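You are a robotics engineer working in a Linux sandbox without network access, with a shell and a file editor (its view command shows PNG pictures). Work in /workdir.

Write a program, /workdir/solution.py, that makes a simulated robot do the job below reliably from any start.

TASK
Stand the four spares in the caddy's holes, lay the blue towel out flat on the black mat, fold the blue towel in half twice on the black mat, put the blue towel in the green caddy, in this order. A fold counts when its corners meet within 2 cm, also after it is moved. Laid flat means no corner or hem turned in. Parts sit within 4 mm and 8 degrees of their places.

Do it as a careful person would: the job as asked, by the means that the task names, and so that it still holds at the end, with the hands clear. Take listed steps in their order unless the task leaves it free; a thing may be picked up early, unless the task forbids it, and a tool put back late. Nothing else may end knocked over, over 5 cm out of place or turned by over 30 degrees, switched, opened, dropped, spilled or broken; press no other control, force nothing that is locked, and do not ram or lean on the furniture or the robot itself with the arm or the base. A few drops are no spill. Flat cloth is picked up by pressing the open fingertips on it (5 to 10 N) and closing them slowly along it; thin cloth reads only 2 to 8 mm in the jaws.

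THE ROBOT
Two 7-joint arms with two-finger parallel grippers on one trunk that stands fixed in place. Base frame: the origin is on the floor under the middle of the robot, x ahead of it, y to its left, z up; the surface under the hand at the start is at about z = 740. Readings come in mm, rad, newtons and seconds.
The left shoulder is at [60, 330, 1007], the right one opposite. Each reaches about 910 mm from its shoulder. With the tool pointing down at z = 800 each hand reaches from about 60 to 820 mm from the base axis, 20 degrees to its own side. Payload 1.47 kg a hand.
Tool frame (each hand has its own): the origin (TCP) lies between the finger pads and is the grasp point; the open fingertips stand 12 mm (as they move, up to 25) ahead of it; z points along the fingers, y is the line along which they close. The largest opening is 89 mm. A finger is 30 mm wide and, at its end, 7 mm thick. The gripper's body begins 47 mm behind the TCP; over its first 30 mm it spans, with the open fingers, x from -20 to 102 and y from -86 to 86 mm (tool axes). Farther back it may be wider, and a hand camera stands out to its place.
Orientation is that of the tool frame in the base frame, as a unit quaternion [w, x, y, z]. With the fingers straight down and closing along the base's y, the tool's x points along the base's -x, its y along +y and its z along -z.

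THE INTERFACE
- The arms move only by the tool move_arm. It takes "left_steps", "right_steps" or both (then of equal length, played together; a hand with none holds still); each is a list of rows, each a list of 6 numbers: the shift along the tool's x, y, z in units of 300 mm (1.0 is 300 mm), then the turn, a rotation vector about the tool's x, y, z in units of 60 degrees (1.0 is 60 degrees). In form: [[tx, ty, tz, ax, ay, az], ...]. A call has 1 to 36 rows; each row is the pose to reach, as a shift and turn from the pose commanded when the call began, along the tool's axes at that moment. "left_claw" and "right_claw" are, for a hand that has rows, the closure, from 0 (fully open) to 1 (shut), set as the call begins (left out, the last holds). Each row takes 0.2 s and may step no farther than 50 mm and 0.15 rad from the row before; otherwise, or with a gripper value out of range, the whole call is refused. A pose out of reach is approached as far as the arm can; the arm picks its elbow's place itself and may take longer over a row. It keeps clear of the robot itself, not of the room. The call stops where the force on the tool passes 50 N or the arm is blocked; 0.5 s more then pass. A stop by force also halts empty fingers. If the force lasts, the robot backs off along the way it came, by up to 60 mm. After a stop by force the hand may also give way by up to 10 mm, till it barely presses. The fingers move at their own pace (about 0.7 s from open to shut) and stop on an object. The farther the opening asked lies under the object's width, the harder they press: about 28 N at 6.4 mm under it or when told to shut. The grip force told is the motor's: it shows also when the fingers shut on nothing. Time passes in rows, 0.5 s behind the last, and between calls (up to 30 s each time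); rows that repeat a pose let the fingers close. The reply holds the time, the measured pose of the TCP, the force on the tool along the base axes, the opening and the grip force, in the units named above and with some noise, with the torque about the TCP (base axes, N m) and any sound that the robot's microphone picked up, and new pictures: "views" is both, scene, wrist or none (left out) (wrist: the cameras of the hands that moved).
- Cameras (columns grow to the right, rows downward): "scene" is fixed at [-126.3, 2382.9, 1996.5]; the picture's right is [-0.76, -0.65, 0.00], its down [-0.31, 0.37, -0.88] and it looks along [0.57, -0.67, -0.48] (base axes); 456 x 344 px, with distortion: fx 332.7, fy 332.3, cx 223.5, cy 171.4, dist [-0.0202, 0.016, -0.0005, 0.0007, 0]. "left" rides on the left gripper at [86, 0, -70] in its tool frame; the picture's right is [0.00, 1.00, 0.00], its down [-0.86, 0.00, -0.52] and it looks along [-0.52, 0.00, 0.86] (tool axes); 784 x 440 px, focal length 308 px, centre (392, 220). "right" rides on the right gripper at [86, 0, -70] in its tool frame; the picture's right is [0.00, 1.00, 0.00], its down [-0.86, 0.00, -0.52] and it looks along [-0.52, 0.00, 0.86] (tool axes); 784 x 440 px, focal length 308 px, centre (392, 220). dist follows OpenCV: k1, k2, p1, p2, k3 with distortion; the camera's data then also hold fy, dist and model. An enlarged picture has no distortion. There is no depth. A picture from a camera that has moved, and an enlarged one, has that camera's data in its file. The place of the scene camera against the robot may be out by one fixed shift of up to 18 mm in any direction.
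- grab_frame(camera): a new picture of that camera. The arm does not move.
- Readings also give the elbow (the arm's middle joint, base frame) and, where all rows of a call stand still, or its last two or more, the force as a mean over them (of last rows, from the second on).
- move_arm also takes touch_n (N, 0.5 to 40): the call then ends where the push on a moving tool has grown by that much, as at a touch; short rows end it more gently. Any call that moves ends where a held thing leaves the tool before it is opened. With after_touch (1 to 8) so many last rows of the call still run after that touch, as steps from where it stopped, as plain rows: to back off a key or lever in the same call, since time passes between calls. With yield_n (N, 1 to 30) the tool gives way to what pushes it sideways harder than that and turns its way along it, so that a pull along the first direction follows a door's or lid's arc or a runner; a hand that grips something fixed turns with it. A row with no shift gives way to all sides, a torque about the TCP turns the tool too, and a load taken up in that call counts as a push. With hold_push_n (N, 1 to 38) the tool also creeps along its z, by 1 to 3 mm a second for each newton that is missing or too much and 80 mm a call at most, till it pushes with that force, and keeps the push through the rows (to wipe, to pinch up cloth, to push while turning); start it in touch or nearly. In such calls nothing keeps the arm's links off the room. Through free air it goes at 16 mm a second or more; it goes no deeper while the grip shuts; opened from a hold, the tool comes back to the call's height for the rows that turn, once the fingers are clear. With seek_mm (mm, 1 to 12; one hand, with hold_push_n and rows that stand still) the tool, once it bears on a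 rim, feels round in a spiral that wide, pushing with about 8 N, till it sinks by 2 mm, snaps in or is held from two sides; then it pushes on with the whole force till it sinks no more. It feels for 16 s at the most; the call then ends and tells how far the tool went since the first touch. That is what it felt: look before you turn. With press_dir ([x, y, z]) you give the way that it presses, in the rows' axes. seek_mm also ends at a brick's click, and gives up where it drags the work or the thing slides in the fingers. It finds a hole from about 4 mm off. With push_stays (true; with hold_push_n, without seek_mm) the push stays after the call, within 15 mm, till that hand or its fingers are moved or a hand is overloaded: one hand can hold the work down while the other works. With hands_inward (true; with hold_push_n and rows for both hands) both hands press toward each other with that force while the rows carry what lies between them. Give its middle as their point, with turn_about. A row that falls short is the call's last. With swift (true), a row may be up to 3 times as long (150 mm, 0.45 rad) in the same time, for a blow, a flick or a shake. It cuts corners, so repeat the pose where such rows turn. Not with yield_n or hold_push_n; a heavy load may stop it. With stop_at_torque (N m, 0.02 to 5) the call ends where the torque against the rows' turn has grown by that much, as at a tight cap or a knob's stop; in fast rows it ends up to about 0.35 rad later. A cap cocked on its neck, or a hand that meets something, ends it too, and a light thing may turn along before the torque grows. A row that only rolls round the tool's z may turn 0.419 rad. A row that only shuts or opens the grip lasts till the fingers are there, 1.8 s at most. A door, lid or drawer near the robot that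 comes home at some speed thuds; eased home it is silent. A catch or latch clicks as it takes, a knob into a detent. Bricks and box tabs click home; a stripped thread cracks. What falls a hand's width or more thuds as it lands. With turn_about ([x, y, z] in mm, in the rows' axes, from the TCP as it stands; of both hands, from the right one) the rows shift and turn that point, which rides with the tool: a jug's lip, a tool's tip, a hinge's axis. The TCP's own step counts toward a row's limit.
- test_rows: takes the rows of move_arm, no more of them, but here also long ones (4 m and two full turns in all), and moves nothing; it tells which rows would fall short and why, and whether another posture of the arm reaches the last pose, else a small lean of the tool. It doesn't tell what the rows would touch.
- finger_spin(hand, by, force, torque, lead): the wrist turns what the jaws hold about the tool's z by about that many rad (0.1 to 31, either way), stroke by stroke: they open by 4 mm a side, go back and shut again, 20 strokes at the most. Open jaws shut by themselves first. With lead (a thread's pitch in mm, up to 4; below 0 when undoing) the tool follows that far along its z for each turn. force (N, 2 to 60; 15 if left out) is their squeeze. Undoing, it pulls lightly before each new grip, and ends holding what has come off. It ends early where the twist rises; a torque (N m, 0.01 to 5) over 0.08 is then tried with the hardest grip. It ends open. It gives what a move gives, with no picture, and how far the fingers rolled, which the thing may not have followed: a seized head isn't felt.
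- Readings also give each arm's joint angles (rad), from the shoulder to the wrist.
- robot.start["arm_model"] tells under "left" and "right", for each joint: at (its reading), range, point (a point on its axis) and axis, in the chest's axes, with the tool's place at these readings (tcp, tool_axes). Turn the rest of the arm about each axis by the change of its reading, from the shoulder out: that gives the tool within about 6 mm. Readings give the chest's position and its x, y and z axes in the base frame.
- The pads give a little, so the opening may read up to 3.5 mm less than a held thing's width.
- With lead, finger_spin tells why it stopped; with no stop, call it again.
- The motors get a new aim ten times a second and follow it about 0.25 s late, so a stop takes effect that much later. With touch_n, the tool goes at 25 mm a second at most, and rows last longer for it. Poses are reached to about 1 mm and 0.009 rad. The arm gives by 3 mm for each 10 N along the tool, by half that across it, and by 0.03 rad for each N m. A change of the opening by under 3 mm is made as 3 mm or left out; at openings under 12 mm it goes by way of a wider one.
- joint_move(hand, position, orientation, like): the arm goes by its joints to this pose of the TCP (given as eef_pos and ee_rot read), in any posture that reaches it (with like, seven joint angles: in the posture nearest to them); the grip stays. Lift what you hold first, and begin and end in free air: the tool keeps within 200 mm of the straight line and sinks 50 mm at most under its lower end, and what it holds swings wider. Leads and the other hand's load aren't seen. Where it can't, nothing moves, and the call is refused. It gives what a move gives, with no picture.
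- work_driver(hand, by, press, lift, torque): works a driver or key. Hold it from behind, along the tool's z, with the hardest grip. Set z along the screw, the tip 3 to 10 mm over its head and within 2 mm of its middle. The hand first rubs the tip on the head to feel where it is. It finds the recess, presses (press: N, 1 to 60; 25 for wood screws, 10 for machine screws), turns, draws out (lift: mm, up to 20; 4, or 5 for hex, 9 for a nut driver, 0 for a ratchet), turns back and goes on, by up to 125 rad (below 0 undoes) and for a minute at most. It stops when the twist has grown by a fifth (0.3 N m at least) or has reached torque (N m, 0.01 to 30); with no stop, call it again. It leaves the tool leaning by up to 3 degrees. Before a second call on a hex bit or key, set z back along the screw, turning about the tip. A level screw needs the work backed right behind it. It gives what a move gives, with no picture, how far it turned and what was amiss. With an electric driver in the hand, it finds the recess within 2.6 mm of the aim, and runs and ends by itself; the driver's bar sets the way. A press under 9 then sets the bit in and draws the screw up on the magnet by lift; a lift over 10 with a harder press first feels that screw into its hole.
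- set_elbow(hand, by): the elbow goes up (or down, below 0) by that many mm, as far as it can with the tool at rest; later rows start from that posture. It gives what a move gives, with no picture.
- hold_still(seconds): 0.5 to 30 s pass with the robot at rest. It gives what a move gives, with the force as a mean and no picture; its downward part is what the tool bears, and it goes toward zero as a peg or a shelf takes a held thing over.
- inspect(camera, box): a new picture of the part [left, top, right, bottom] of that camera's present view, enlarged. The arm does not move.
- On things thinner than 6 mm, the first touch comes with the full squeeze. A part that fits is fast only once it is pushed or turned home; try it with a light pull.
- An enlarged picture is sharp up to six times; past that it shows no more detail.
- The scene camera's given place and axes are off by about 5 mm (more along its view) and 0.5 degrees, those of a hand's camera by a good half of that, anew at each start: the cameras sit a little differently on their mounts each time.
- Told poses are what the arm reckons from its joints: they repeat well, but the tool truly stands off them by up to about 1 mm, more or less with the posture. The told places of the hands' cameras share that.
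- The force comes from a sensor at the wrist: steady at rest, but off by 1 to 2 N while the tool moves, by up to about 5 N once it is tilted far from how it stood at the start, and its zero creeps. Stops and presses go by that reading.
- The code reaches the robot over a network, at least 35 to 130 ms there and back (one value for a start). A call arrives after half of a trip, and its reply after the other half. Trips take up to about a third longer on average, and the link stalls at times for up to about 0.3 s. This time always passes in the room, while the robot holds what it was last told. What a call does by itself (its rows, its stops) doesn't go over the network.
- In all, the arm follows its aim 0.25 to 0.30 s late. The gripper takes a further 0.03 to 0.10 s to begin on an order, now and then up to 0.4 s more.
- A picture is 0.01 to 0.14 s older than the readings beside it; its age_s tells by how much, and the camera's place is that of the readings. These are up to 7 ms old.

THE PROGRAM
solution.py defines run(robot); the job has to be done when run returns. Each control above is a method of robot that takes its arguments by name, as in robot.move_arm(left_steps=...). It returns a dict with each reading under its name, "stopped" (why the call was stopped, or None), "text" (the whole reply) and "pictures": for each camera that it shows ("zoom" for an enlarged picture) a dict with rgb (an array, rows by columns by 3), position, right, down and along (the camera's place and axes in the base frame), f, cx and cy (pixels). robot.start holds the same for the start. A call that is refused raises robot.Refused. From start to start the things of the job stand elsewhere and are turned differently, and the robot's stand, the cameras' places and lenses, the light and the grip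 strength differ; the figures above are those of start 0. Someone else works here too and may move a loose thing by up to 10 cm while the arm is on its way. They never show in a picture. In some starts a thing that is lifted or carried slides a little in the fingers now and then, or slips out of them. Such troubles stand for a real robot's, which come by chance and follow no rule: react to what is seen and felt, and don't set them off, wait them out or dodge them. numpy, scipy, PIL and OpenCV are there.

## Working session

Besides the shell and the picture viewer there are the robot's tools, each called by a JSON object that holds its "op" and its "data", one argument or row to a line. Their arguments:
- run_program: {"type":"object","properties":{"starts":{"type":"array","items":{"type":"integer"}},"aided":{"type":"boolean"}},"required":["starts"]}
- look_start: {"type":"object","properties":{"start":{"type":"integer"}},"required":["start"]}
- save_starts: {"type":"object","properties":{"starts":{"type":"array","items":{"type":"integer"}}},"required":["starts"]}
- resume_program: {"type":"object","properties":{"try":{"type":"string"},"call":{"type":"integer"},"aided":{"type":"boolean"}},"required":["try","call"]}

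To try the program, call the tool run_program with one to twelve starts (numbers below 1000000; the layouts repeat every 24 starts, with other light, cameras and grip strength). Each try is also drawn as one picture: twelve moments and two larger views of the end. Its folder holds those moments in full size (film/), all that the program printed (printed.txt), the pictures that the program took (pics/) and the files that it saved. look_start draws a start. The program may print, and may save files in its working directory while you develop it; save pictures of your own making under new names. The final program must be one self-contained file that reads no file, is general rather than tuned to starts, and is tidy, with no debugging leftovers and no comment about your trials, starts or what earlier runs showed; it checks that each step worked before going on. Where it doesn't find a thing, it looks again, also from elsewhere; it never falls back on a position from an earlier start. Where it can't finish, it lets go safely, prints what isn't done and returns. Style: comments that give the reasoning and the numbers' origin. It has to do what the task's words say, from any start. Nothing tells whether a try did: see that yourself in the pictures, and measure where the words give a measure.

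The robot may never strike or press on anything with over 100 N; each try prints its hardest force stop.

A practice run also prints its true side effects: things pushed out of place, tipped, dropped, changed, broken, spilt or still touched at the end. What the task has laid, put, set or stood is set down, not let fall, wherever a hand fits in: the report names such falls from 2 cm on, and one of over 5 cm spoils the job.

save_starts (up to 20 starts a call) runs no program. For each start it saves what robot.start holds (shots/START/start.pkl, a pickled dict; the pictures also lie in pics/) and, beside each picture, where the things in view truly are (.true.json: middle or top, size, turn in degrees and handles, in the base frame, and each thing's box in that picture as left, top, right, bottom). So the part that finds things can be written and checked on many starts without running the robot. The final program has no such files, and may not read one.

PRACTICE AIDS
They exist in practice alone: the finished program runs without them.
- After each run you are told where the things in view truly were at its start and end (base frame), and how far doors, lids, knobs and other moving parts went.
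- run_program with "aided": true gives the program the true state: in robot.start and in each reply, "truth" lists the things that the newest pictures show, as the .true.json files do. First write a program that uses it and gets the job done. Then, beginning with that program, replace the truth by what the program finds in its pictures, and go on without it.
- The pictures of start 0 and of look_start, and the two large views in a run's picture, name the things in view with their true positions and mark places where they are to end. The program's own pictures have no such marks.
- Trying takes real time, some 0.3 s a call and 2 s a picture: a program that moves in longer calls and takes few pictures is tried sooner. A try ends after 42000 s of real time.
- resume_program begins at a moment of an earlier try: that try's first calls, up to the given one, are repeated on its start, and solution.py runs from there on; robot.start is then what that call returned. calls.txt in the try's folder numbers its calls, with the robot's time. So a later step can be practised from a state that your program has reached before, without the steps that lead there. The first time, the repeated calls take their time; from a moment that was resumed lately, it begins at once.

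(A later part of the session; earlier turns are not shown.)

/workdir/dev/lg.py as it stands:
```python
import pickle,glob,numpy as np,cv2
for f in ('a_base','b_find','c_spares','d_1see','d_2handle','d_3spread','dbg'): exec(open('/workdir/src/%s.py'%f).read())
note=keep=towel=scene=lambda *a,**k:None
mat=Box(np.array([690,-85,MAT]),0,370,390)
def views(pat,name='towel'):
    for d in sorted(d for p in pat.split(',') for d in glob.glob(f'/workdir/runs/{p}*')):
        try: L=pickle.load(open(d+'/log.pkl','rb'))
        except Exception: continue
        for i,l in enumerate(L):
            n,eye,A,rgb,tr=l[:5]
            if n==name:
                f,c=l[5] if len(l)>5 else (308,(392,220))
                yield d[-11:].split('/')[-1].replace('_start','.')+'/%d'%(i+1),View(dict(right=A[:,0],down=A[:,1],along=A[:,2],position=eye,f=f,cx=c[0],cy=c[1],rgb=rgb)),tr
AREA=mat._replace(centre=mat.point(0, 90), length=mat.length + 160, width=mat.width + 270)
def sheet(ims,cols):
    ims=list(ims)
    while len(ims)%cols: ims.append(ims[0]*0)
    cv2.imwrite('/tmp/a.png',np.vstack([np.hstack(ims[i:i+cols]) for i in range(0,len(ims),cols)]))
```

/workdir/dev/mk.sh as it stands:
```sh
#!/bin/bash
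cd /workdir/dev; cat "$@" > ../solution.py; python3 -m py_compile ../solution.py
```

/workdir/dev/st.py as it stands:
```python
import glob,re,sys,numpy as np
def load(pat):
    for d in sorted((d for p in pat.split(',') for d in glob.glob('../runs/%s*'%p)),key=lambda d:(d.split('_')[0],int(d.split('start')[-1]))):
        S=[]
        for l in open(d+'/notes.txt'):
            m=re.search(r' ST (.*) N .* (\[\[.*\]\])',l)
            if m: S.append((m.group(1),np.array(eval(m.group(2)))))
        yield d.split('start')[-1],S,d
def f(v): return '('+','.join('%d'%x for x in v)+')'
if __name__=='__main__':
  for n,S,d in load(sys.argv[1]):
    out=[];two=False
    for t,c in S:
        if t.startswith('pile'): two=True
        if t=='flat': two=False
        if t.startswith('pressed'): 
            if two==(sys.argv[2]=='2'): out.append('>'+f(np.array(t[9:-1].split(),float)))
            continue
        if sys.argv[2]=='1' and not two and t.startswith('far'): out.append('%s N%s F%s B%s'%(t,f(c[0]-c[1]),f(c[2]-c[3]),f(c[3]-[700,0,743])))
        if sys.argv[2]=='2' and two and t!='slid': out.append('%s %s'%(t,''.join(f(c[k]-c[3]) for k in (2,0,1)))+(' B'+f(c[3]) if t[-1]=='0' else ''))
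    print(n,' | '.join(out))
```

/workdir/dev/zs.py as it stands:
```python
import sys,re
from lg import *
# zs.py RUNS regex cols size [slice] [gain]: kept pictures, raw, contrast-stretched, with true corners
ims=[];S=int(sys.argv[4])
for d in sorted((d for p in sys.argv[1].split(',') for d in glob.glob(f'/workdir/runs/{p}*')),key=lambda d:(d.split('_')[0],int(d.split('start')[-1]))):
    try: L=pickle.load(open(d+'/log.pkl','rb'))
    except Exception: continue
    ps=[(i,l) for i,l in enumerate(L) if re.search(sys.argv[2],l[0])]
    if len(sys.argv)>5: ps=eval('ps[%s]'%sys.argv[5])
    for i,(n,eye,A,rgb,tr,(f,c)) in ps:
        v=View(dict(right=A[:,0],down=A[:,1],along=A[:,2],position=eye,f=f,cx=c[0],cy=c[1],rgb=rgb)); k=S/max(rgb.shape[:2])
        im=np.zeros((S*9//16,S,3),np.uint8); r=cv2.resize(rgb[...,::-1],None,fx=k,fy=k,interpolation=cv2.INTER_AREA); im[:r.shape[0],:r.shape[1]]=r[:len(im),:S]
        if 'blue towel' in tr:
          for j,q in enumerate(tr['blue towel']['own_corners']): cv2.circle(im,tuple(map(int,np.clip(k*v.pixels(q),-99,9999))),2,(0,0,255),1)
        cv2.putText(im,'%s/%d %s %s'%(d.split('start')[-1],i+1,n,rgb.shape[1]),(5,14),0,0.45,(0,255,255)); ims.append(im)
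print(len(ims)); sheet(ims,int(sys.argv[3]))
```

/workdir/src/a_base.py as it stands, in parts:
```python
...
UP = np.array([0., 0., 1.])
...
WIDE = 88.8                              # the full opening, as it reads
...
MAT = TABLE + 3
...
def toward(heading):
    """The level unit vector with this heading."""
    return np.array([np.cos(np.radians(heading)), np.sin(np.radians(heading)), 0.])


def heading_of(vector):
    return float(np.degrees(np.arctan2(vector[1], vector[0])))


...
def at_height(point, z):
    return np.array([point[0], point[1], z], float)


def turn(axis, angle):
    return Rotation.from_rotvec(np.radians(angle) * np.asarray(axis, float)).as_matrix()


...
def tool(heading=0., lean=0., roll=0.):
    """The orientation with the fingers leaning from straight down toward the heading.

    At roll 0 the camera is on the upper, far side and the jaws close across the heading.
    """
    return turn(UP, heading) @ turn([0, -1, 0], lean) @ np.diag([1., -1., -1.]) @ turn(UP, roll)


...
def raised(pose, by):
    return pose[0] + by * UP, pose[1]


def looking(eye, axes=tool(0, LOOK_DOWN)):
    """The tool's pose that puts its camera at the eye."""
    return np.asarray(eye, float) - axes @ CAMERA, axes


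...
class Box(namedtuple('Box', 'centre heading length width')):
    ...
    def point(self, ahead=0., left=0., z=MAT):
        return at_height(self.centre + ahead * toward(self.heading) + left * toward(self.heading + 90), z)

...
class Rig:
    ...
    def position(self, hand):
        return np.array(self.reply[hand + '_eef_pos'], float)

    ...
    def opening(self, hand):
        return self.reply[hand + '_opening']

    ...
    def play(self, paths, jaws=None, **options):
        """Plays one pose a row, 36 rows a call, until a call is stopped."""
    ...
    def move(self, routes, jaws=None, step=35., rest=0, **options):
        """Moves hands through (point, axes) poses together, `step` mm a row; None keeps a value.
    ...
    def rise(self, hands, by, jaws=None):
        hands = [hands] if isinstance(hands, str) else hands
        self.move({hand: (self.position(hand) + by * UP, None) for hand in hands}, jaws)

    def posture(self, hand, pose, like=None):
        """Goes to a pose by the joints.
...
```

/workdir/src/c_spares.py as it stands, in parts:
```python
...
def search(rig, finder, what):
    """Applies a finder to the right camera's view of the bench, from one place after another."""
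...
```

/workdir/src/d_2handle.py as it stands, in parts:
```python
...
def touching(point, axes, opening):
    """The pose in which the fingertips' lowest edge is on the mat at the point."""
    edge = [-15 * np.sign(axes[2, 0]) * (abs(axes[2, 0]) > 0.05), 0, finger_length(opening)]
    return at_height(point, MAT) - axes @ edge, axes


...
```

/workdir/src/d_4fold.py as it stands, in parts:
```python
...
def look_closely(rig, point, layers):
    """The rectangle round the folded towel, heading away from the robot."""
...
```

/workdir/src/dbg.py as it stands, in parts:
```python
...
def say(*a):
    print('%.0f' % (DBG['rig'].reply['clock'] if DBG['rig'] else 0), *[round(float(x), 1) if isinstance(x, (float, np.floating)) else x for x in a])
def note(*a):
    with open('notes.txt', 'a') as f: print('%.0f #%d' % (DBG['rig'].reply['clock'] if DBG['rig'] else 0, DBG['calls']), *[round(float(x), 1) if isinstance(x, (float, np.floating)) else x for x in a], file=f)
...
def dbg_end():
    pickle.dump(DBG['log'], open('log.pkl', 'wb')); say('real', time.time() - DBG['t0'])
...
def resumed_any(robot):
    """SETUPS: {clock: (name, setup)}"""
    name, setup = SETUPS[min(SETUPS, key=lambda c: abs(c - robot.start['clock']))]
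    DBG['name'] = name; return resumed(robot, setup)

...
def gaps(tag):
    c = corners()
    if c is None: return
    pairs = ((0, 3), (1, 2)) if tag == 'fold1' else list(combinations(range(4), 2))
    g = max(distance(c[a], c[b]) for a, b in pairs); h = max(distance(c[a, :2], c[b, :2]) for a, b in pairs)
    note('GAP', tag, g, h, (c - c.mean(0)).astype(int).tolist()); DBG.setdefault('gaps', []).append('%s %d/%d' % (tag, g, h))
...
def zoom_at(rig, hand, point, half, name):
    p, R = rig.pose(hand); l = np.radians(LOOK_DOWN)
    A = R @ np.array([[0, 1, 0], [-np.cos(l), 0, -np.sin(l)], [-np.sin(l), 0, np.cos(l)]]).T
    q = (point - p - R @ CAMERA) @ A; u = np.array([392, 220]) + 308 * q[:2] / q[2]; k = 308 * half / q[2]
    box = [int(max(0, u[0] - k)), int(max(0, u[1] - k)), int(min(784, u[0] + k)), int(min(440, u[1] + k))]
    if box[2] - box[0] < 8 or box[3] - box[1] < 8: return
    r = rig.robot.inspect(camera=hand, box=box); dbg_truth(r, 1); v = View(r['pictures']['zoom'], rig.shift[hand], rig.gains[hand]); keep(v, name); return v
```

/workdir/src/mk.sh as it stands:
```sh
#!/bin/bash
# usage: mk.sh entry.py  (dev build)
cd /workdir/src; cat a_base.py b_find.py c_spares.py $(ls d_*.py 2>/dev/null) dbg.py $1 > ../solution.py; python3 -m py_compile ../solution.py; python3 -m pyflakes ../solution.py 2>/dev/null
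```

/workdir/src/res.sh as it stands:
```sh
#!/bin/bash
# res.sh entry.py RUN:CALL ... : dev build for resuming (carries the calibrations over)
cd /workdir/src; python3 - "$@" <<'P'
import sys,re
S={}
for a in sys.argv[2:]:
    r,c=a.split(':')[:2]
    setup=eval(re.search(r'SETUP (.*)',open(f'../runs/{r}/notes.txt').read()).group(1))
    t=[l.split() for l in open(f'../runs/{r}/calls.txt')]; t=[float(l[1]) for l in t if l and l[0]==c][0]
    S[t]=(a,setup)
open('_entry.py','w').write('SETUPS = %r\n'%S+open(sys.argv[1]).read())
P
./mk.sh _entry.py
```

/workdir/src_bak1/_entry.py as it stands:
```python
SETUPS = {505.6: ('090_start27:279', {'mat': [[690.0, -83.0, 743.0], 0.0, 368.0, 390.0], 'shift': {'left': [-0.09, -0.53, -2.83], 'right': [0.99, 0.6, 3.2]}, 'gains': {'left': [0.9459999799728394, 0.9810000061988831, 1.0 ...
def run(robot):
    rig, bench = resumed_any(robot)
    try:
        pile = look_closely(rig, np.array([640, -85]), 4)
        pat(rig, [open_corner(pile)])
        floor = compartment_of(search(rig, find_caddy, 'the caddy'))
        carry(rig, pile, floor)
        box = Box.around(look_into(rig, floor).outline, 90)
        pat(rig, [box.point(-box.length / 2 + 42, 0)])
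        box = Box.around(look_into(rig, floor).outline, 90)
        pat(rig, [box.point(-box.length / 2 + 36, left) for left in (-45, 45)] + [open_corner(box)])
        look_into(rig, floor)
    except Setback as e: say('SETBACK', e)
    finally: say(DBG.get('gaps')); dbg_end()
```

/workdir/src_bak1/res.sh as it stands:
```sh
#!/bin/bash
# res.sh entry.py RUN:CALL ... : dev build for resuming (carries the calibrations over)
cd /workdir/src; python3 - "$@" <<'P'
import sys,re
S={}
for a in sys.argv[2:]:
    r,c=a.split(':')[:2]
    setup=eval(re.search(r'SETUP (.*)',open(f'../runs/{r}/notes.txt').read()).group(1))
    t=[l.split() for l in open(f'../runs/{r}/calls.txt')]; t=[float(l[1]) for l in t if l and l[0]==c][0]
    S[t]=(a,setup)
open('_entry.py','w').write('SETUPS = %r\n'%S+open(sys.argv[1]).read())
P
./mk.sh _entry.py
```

View /tmp/a.png

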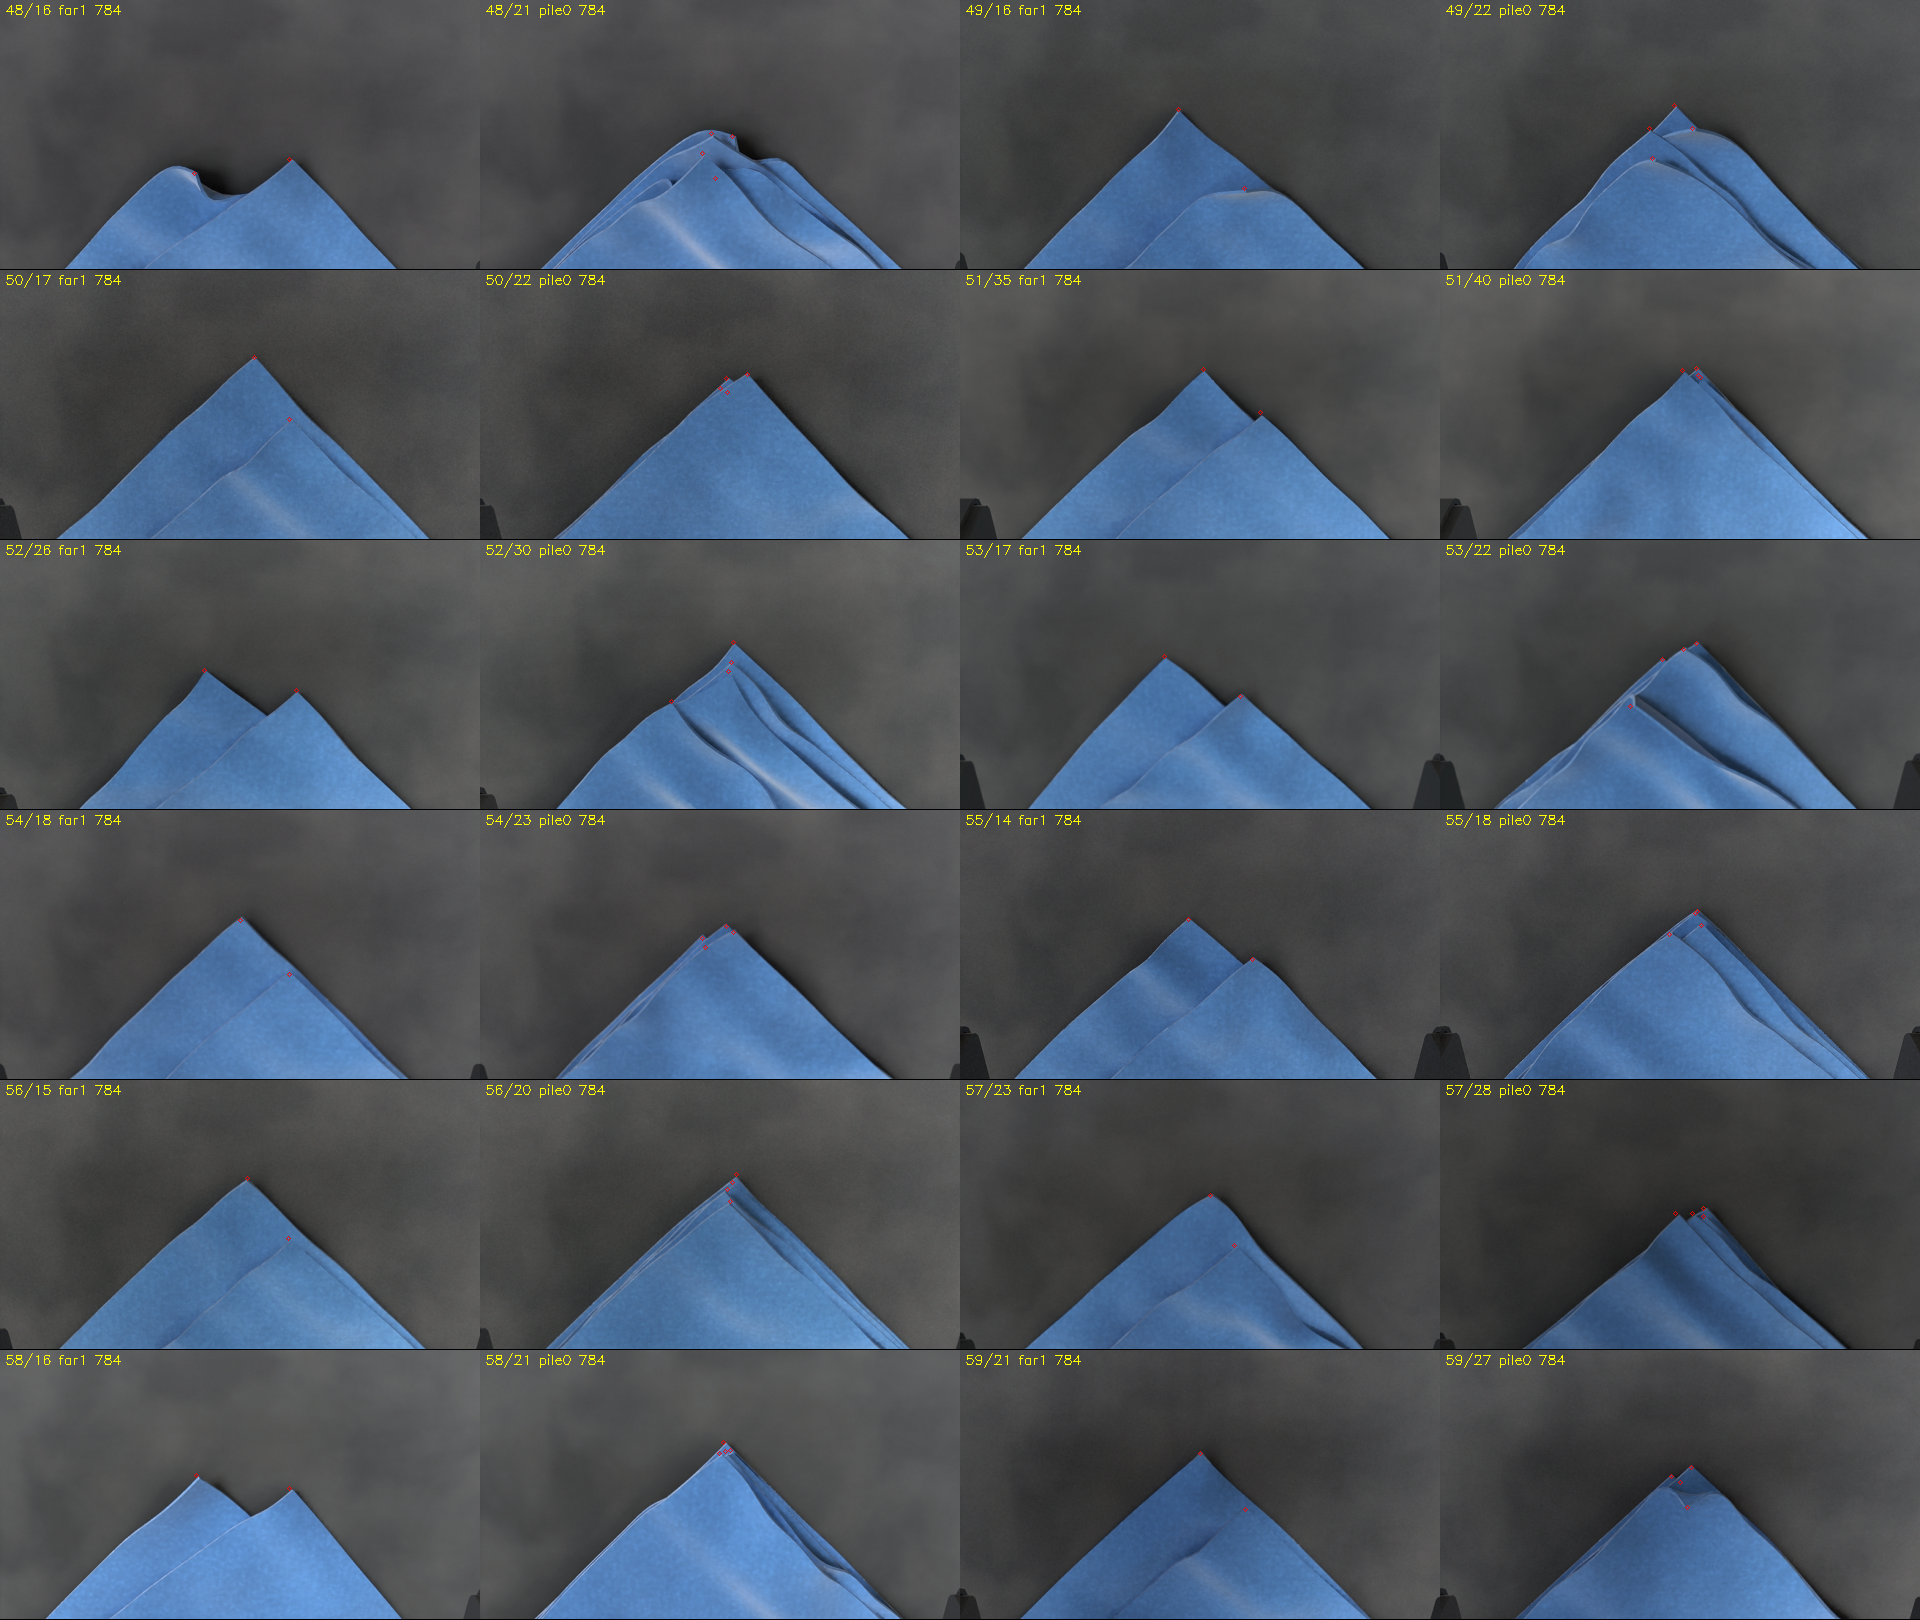

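```bash
cd /workdir/dev && cat > c1.py <<'E'
from st import *
for n,S,d in load(sys.argv[1]):
    L=open(d+'/notes.txt').read().split('\n'); i=[k for k,l in enumerate(L) if ' ST turned' in l][0]
    P=[c for t,c in S if t.startswith('pile')][-1]; T=[c for t,c in S if t=='turned'][0]
    raw=np.array(eval(re.search(r'\[\[.*\]\]',L[i-1]).group(0)))
    j=[k for k,l in enumerate(L) if ' ST flat' in l][0]; F=S[0][1]
    r0=np.array(eval(re.search(r'\[\[.*\]\]',[l for l in L[:j] if 'TOWEL' in l][-1]).group(0))); o=[np.abs(r0-q).sum(1).argmin() for q in F]
    g=lambda c:''.join(f(c[k]-c[3]) for k in (2,0,1))
    print(n,g(P),'moved',''.join(f((raw[o]-P)[k]) for k in (3,2,0,1)),'turned',g(T),L[i-2].split(' ',2)[2],[' '.join(l.split()[4:]).split('[')[0] for l in L[i-5:i-2]])
E
python3 c1.py 098; python3 zs.py 098 close 4 480 0:1
```

```text
48 (-4,7,3)(-17,-9,-4)(-11,4,5) moved (2,3,-3)(2,2,-1)(4,2,0)(4,1,-2) turned (-15,0,-4)(-27,-28,-7)(-38,-13,2) pinch [10.8] ['r-0.2 -4.0 ', 'r1.8 -4.5 ', 'r0.9 -4.2 ']
49 (12,-6,14)(-1,4,7)(-4,-3,17) moved (-1,0,0)(-1,1,0)(-1,0,0)(-1,0,0) turned (8,7,14)(-10,2,6)(-10,-5,16) pinch [4.3] ['r0.2 -4.2 ', 'r1.0 -4.5 ', 'r1.1 -4.4 ']
50 (-1,-3,2)(1,3,4)(5,2,5) moved (0,1,0)(0,0,0)(2,1,-1)(1,2,0) turned (1,-3,2)(0,5,4)(-16,-1,5) pinch [9.6] ['r-0.6 -4.1 ', 'r0.2 -4.1 ', 'r0.7 -4.4 ']
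51 (-1,-2,2)(-1,-3,3)(-4,4,4) moved (0,0,0)(0,0,0)(0,1,0)(1,1,-2) turned (0,-2,2)(-8,-3,2)(-27,-1,0) pinch [9.1] ['r-0.3 -4.1 ', 'r0.8 -4.5 ', 'r0.9 -4.1 ']
52 (1,-5,2)(11,-6,3)(-4,-4,9) moved (0,0,0)(-1,1,0)(-3,1,1)(-3,1,0) turned (-7,-6,5)(-8,-3,7)(-24,-13,7) pinch [4.3] ['r0.3 -4.1 ', 'r0.7 -4.5 ', 'r0.8 -4.4 ']
53 (22,-5,1)(30,-4,10)(14,-3,15) moved (-1,0,0)(-1,1,0)(-7,2,0)(-6,2,-2) turned (14,14,1)(10,15,12)(1,5,13) pinch [5.2] ['r0.2 -4.4 ', 'r1.3 -4.1 ', 'r1.1 -4.3 ']
54 (-1,-2,1)(6,-1,1)(7,-1,9) moved (-1,1,0)(0,0,0)(3,1,-1)(3,0,-1) turned (-20,-8,-2)(-17,2,-2)(-19,2,7) pinch [10.1] ['r-0.1 -4.3 ', 'r0.7 -4.7 ', 'r0.7 -4.8 ']
55 (-1,0,2)(5,-6,4)(0,-1,8) moved (0,0,0)(1,1,0)(2,0,-2)(3,0,-1) turned (-4,0,0)(-7,0,1)(-27,2,3) pinch [10.4] ['r0.4 -4.0 ', 'r0.3 -4.4 ', 'r-0.1 -4.2 ']
56 (-3,-1,1)(-5,0,7)(-7,-4,8) moved (0,0,0)(1,0,0)(0,1,0)(0,1,-1) turned (0,-2,2)(-5,-2,8)(-3,-5,9) pinch [4.0] ['r0.2 -4.2 ', 'r1.5 -4.4 ', 'r2.1 -4.5 ']
57 (1,-5,1)(1,-2,3)(-2,2,6) moved (1,0,-1)(1,2,-1)(1,3,-1)(2,2,-1) turned (3,1,1)(-7,2,6)(-22,-3,11) pinch [9.6] ['r-0.6 -4.2 ', 'r0.4 -4.5 ', 'r0.2 -4.1 ']
58 (0,-4,1)(-1,-2,4)(-3,-1,5) moved (-2,1,-2)(-1,2,-1)(-3,3,-2)(-2,4,-1) turned (2,-3,2)(-19,-11,3)(-26,-10,2) pinch [8.8] ['r-0.4 -4.0 ', 'r0.9 -4.7 ', 'r1.1 -4.6 ']
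59 (1,-1,1)(10,7,-1)(0,0,13) moved (-5,1,0)(-5,1,1)(-4,0,0)(-3,0,-1) turned (0,0,1)(-4,14,-1)(-3,2,12) pinch [4.3] ['r-0.6 -4.0 ', 'r-0.2 -4.3 ', 'r0.0 -4.2 ']
12
```

View /tmp/a.png

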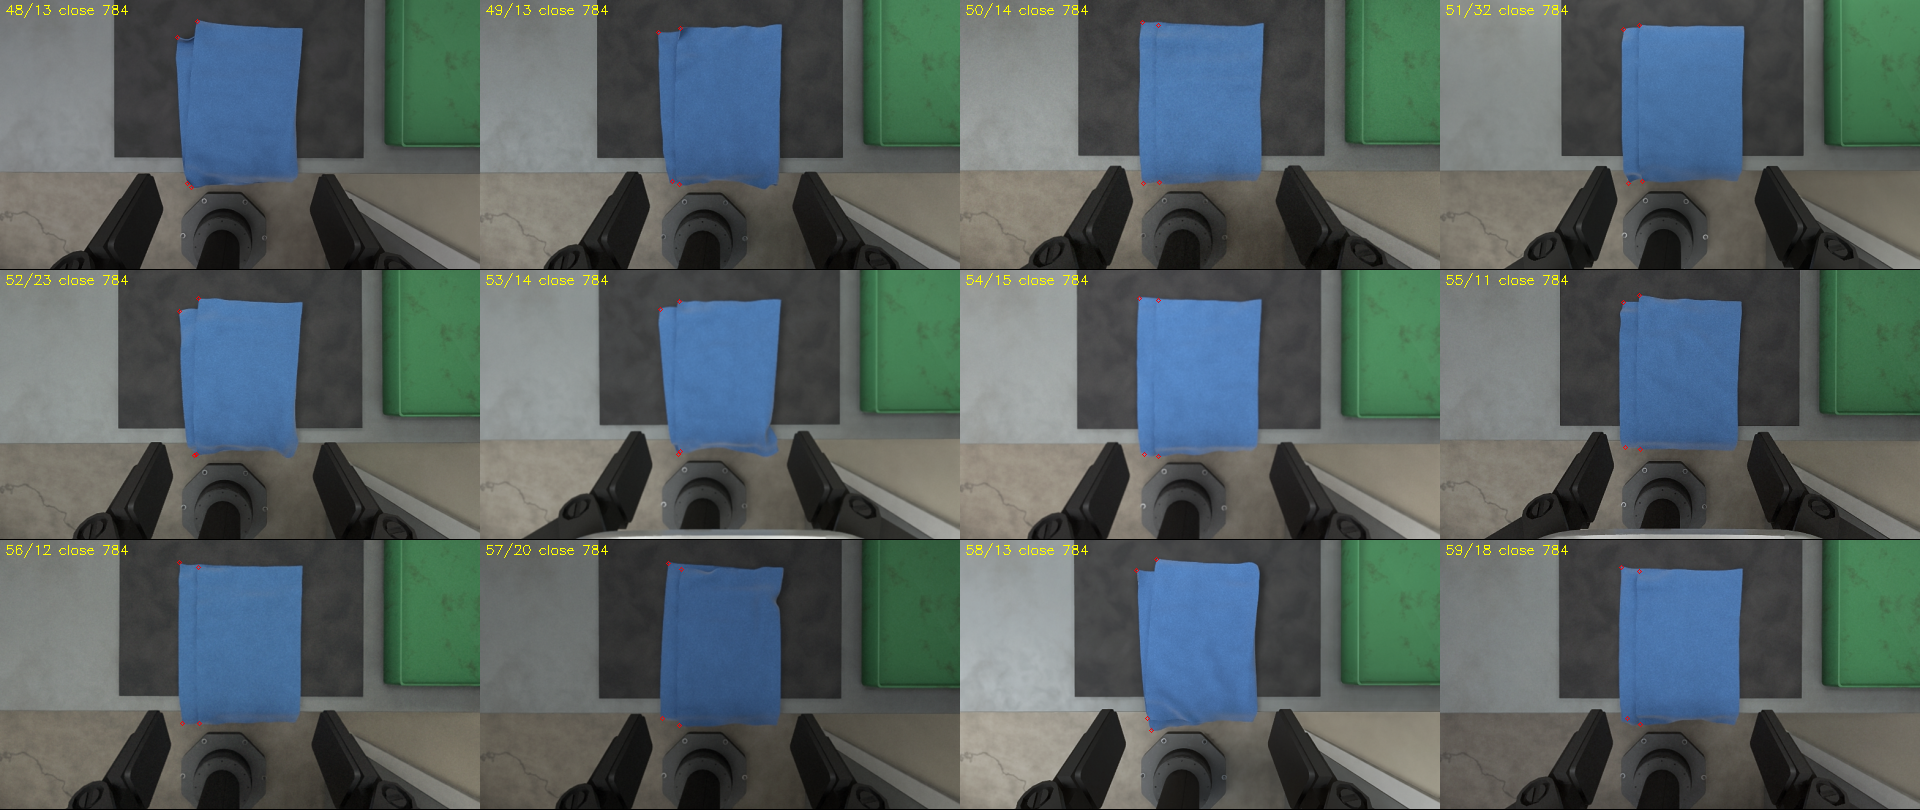

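```bash
cd /workdir/src && grep -n "ST pile\|floor\|level 38" ../runs/098_start55/notes.txt | cut -c1-200; grep " box " ../runs/098_start55/notes.txt | cut -c1-200
cat > x4.py <<'E'
def observer(rig, point):
    R = tool(-90, 66, 0)
    p, _ = looking(at_height(point, MAT + 165) + [0, 360, 0], R); note('obs', p)
    rig.posture('left', (p + [0, 0, 100], tool(-70, 10, 0)))
    rig.move({'left': (p, R)}, WIDE, rest=1)

def scrape2(rig, edge, inward, bite, drift, tilt, name, force=6):
    o0 = bite + 8
    axes = turn(np.cross(inward, UP), tilt) @ tool(heading_of(inward) - 90)
    pose = touching(edge + (bite - o0 / 2) * inward, axes, o0)
    rig.move({'right': [raised(pose, 90), raised(pose, 35)]}, o0, rest=2)
    rig.move({'right': raised(pose, 3)}, step=5, touch_n=force - 2)
    def press(opening, shift):
        rig.play({'right': [(rig.position('right') + shift * inward, rig.axes('right'))] * 2}, opening, hold_push_n=force)
    def see(tag): zoom_at(rig, 'left', edge + [20, 0, 12], 34, name + ' ' + tag); note(name, tag, rig.position('right'), rig.opening('right'), rig.reply['right_ft_force'], rig.reply['right_ft_torque'])
    press(None, 0); see('down')
    if drift: press(None, drift)
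    o = o0
    for n in np.linspace(o0, 0, 5)[1:]:
        press(None, (o - n) / 2); press(n, 0); o = n; see('%d' % n)
    rig.rise('right', 15); see('up %.1f' % rig.opening('right')); say(name, rig.opening('right')); gaps(name)
    rig.move({'right': (rig.position('right') - 12 * UP, None)})
    rig.move({'right': (rig.position('right') - 20 * inward, None)}, 45, rest=2)
    rig.rise('right', 70)

def run(robot):
    rig, bench = resumed_any(robot)
    try:
        pile = look_closely(rig, np.array([645., -80]), 4)
        observer(rig, pile.point(-pile.length / 2))
        rig.posture('right', (pile.point(-60, 0, MAT + 150), tool(-90)))
        for left, bite, drift, tilt in ((55, 20, 0, 8), (-55, 24, 7, 6), (0, 31, 0, 4)):
            scrape2(rig, pile.point(-pile.length / 2, left), toward(pile.heading), bite, drift, tilt, 'b%d d%d' % (bite, drift))
    except Setback as e: say('SETBACK', e)
    finally: say(DBG.get('gaps')); dbg_end()
E
python3 -c "
import numpy as np
from scipy.spatial.transform import Rotation as R
print(R.from_rotvec(np.radians(4)*np.cross([1,0,0],[0,0,1])).apply([1,0,0]))"
```

```text
88:449 #252 ST pile0 N [10, -7, -4] F [-1, 0, 1] [[706, 1, 751], [696, 8, 755], [707, 5, 747], [708, 5, 746]]
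91:461 #260 ST pile1 N [5, -5, -4] F [-1, 0, 2] [[713, -1, 749], [708, 4, 753], [707, 5, 747], [708, 5, 745]]
93:464 #262 floor Box(centre=array([ 647.4, -403.8,  743. ]), heading=0.03659551218152046, length=238.10232543945312, width=187.71176147460938)
94:472 #266 level 38 r0.4 -4.0 [591.7 -77.1 768.9]
374 #207 box Box(centre=array([588.9, -85.2, 743. ]), heading=-1.7963638305664062, length=245.99948120117188, width=195.96759033203125) 94.4
401 #228 box Box(centre=array([582. , -78.6, 743. ]), heading=-0.8418960571289062, length=253.09649658203125, width=180.8975372314453) 90.3
434 #243 box Box(centre=array([642.6, -78.5, 743. ]), heading=-0.9014968872070312, length=124.48400115966797, width=186.41622924804688) 94.5
504 #283 box Box(centre=array([ 651.3, -386.2,  743. ]), heading=85.29464721679688, length=126.48094177246094, width=186.3456268310547)
536 #301 box Box(centre=array([ 653.4, -387.9,  743. ]), heading=85.28872680664062, length=128.66444396972656, width=184.8413543701172)
[0.99756405 0.         0.06975647]
```

```bash
cd /workdir/src && ./res.sh x4.py 098_start55:262
```

```text
(no output)
```

{"op": "resume_program", "data": {
  "try": "098_start55",
  "call": 262,
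  "aided": true
}}

```text
start 55: the program ran to its end; ended at 553 s after 71 calls; force stops 0; side effects: none; picture: runs/099_start55/film.png
truly, at the start (base frame, mm): grease pot middle [581.0, -98.0, 770.0], turned -98.0 degrees; oil phial middle [753.0, -174.0, 785.0], turned -130.0 degrees; plug carton middle [671.0, -171.0, 780.0], turned -115.0 degrees; tube spanner middle [697.0, -227.0, 778.0], turned -89.0 degrees; blue towel middle [727.0, 218.0, 759.0], its own corners [[699.0, 221.0, 741.0], [672.0, 152.0, 765.0], [665.0, 182.0, 772.0], [830.0, 277.0, 741.0]], 23% lying open; black mat top [690.0, -85.0, 743.0], turned -90.0 degrees; green caddy top [648.0, -405.0, 744.0], turned -90.0 degrees; green caddy middle [675.0, -405.0, 757.0], turned -90.0 degrees
truly, at the end (base frame, mm): grease pot middle [795.0, -342.0, 771.0], turned -107.0 degrees; oil phial middle [794.0, -392.0, 786.0], turned -140.0 degrees; plug carton middle [795.0, -434.0, 781.0], turned -90.0 degrees; tube spanner middle [795.0, -475.0, 779.0], turned -122.0 degrees; blue towel middle [648.0, -75.0, 750.0], its own corners [[706.0, 7.0, 752.0], [708.0, 5.0, 745.0], [709.0, 7.0, 747.0], [716.0, 0.0, 749.0]], 24% lying open; black mat top [690.0, -85.0, 743.0], turned -90.0 degrees; green caddy top [648.0, -405.0, 744.0], turned -90.0 degrees; green caddy middle [675.0, -405.0, 757.0], turned -90.0 degrees
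496 b20 d0 4.5
522 b24 d7 6.7
549 b31 d0 3.6
552 ['fold2 8/8', 'b20 d0 9/9', 'b24 d7 12/12', 'b31 d0 12/12']
552 real 1249.9
```

```bash
cd /workdir/dev; python3 zs.py 099 '^b' 6 330; grep " b[0-9]" ../runs/099*/notes.txt | cut -c1-150
```

```text
18
480 #11 b20 d0 down [587.3 -23.1 770.4] 28.3 [-2.2, -0.3, 5.9] [-0.03, 0.04, -0.03]
482 #14 b20 d0 21 [590.9 -23.  770.4] 20.7 [-1.1, 0.1, 4.8] [0.0, -0.02, 0.0]
485 #17 b20 d0 14 [594.8 -23.5 770.6] 12.0 [-1.1, -0.6, 5.7] [0.09, -0.06, 0.02]
488 #20 b20 d0 7 [597.6 -22.8 771.2] 7.3 [-3.4, -0.7, 6.5] [0.07, -0.02, 0.01]
495 #23 b20 d0 0 [600.2 -22.4 771.4] 6.7 [-3.3, 0.0, 5.6] [0.04, 0.0, 0.01]
496 #25 b20 d0 up 4.5 [601.  -24.  784.2] 4.5 [-0.2, 0.1, 0.3] [-0.04, -0.03, -0.02]
496 #25 GAP b20 d0 9.4 9.2 [[-1, 1, 4], [-1, 1, -3], [-1, 2, -1], [4, -4, 0]]
505 #32 b24 d7 down [ 588.5 -133.5  769.8] 31.9 [-3.0, -1.2, 6.9] [-0.02, 0.17, 0.02]
509 #36 b24 d7 24 [ 599.8 -134.   770. ] 22.7 [-2.4, 0.5, 5.2] [-0.04, -0.06, -0.01]
512 #39 b24 d7 16 [ 604.6 -134.   770. ] 14.0 [-1.1, 0.0, 5.9] [-0.03, -0.06, 0.01]
514 #42 b24 d7 8 [ 607.5 -133.4  770.4] 7.3 [-2.3, 0.2, 5.0] [0.02, -0.05, 0.01]
522 #45 b24 d7 0 [ 610.7 -133.4  770.4] 7.3 [-3.6, 0.7, 5.4] [-0.01, 0.03, -0.01]
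522 #47 b24 d7 up 6.7 [ 611.2 -134.7  781.7] 6.7 [-0.5, 0.1, 0.4] [-0.02, -0.06, -0.02]
522 #47 GAP b24 d7 12.6 12.2 [[-3, 2, 3], [-1, 0, -3], [-1, 2, -1], [6, -4, 0]]
531 #54 b31 d0 down [593.8 -78.6 768.8] 39.2 [-3.2, -1.2, 7.2] [-0.07, 0.03, -0.01]
535 #57 b31 d0 29 [600.  -78.6 769.5] 28.8 [-1.3, 0.1, 6.1] [-0.03, -0.12, -0.01]
537 #60 b31 d0 19 [604.3 -78.6 770.3] 19.6 [-1.9, -0.2, 6.3] [-0.03, -0.06, -0.02]
540 #63 b31 d0 9 [610.  -79.1 770.6] 6.7 [-0.2, -0.6, 6.0] [-0.01, -0.05, 0.0]
547 #66 b31 d0 0 [612.2 -78.9 770.6] 6.7 [-3.8, -0.5, 6.0] [0.01, 0.03, -0.01]
549 #68 b31 d0 up 3.6 [613.2 -79.2 783.3] 3.6 [-0.4, 0.1, 0.2] [-0.01, -0.06, 0.0]
549 #68 GAP b31 d0 12.6 12.2 [[-3, 2, 3], [-1, 0, -3], [-1, 2, -1], [6, -4, 0]]
```

View /tmp/a.png

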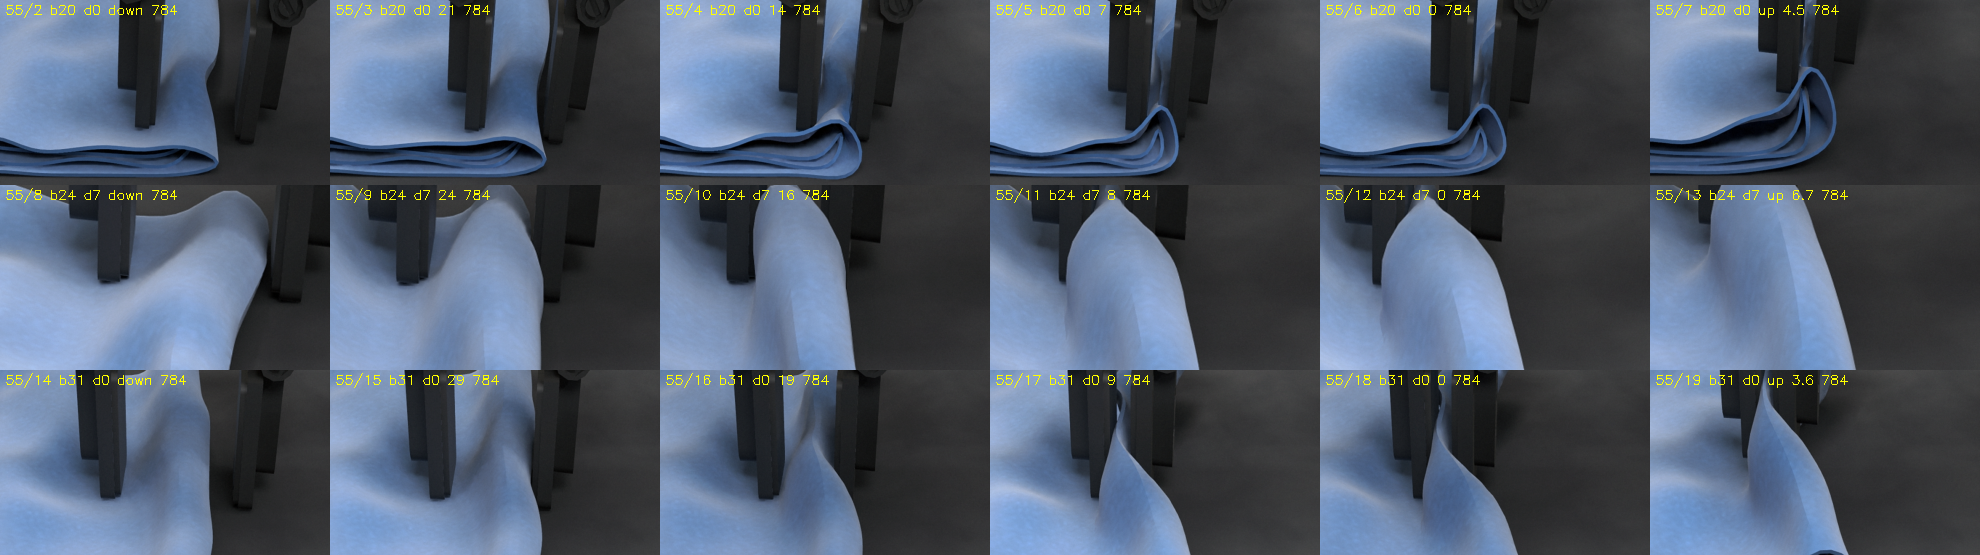

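```bash
cd /workdir/dev && cat > c2.py <<'E'
from st import *
for n,S,d in load(sys.argv[1]):
    L=open(d+'/notes.txt').read().split('\n')
    for j in [k for k,l in enumerate(L) if ' ST flat' in l]:
        get=lambda l:np.array(eval(re.search(r'\[\[.*\]\]',l).group(0)))
        F=get(L[j])
        r0=get([l for l in L[:j] if 'TOWEL' in l][-1]); o=[np.abs(r0-q).sum(1).argmin() for q in F]
        T=[]
        for l in L[j:]:
            if 'GAP' in l: break
            if 'TOWEL' in l: T.append(get(l)[o])
        print(n,' | '.join(''.join(f(q-[0,0,743]) for q in c) for c in [F]+T))
E
python3 c2.py 098
```

```text
48 (526,81,14)(537,-267,1)(772,95,2)(788,-251,1) | (532,68,14)(532,-245,1)(777,75,2)(783,-239,1) | (479,64,1)(446,51,-8)(712,44,1)(686,36,14) | (467,-7,8)(450,-5,-27)(713,-23,9)(684,4,17)
49 (521,97,1)(520,-252,8)(763,86,19)(773,-258,4) | (520,76,1)(517,-229,7)(763,70,18)(767,-248,4) | (460,43,1)(461,38,-10)(691,63,24)(698,39,1) | (460,-19,-11)(462,-5,-22)(699,-27,20)(703,11,2)
50 (523,101,1)(515,-251,1)(777,93,1)(771,-260,5) | (522,82,1)(520,-240,1)(776,78,1)(776,-243,5) | (456,31,-4)(460,55,-5)(705,58,11)(707,56,1) | (459,-16,-13)(459,9,-9)(708,-17,5)(715,9,1)
51 (521,89,7)(522,-262,1)(771,94,2)(775,-260,4) | (523,68,7)(527,-251,1)(774,72,2)(778,-245,4) | (465,40,6)(461,56,1)(708,59,17)(701,56,1) | (464,-20,-3)(459,3,-7)(712,-19,6)(708,8,1)
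52 (516,92,3)(519,-262,1)(773,91,4)(769,-259,11) | (517,71,1)(513,-238,1)(772,72,3)(761,-247,11) | (463,46,2)(446,66,-8)(709,68,8)(692,61,7) | (459,-14,-11)(453,-5,-31)(710,-21,3)(691,10,1)
53 (518,90,1)(518,-257,1)(772,91,4)(774,-259,3) | (516,71,1)(515,-235,1)(768,75,5)(769,-243,3) | (448,47,2)(445,39,-7)(693,60,8)(685,51,1) | (457,-17,-20)(450,-12,-31)(702,-21,6)(692,11,1)
54 (520,94,1)(519,-258,5)(773,91,1)(773,-261,1) | (521,76,1)(525,-247,5)(775,75,1)(778,-246,1) | (462,43,5)(462,55,-2)(708,40,6)(709,61,4) | (459,-17,-10)(461,7,-13)(709,-20,4)(712,9,5)
55 (518,88,1)(521,-261,2)(774,91,1)(775,-258,9) | (519,68,1)(521,-252,1)(775,69,1)(774,-249,8) | (459,36,-4)(455,56,-11)(703,65,10)(690,48,1) | (463,-18,-16)(465,9,-22)(712,-22,8)(705,6,1)
56 (527,101,1)(517,-248,1)(777,94,2)(773,-259,6) | (526,83,1)(522,-236,1)(779,76,3)(776,-245,5) | (461,28,-2)(460,52,-5)(700,68,13)(709,60,1) | (458,-16,-10)(458,10,-8)(706,-17,6)(712,11,7)
57 (524,94,1)(527,-258,8)(778,87,1)(780,-257,1) | (525,75,1)(530,-243,7)(777,70,1)(782,-242,1) | (459,72,17)(471,49,-2)(708,64,16)(718,55,1) | (460,-19,-8)(470,10,-12)(711,-26,5)(720,-5,6)
58 (519,90,3)(519,-262,1)(774,90,2)(776,-261,1) | (521,74,3)(516,-239,1)(776,72,2)(772,-248,1) | (473,44,-4)(447,37,-12)(720,53,11)(698,68,6) | (470,-6,-2)(447,-9,-15)(721,-23,2)(701,7,9)
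59 (524,96,5)(527,-250,11)(776,93,1)(775,-258,3) | (524,76,2)(532,-239,11)(773,80,1)(781,-242,3) | (465,83,17)(465,64,1)(704,80,19)(712,68,1) | (462,-17,-6)(469,7,-15)(708,-19,4)(713,10,6)
```

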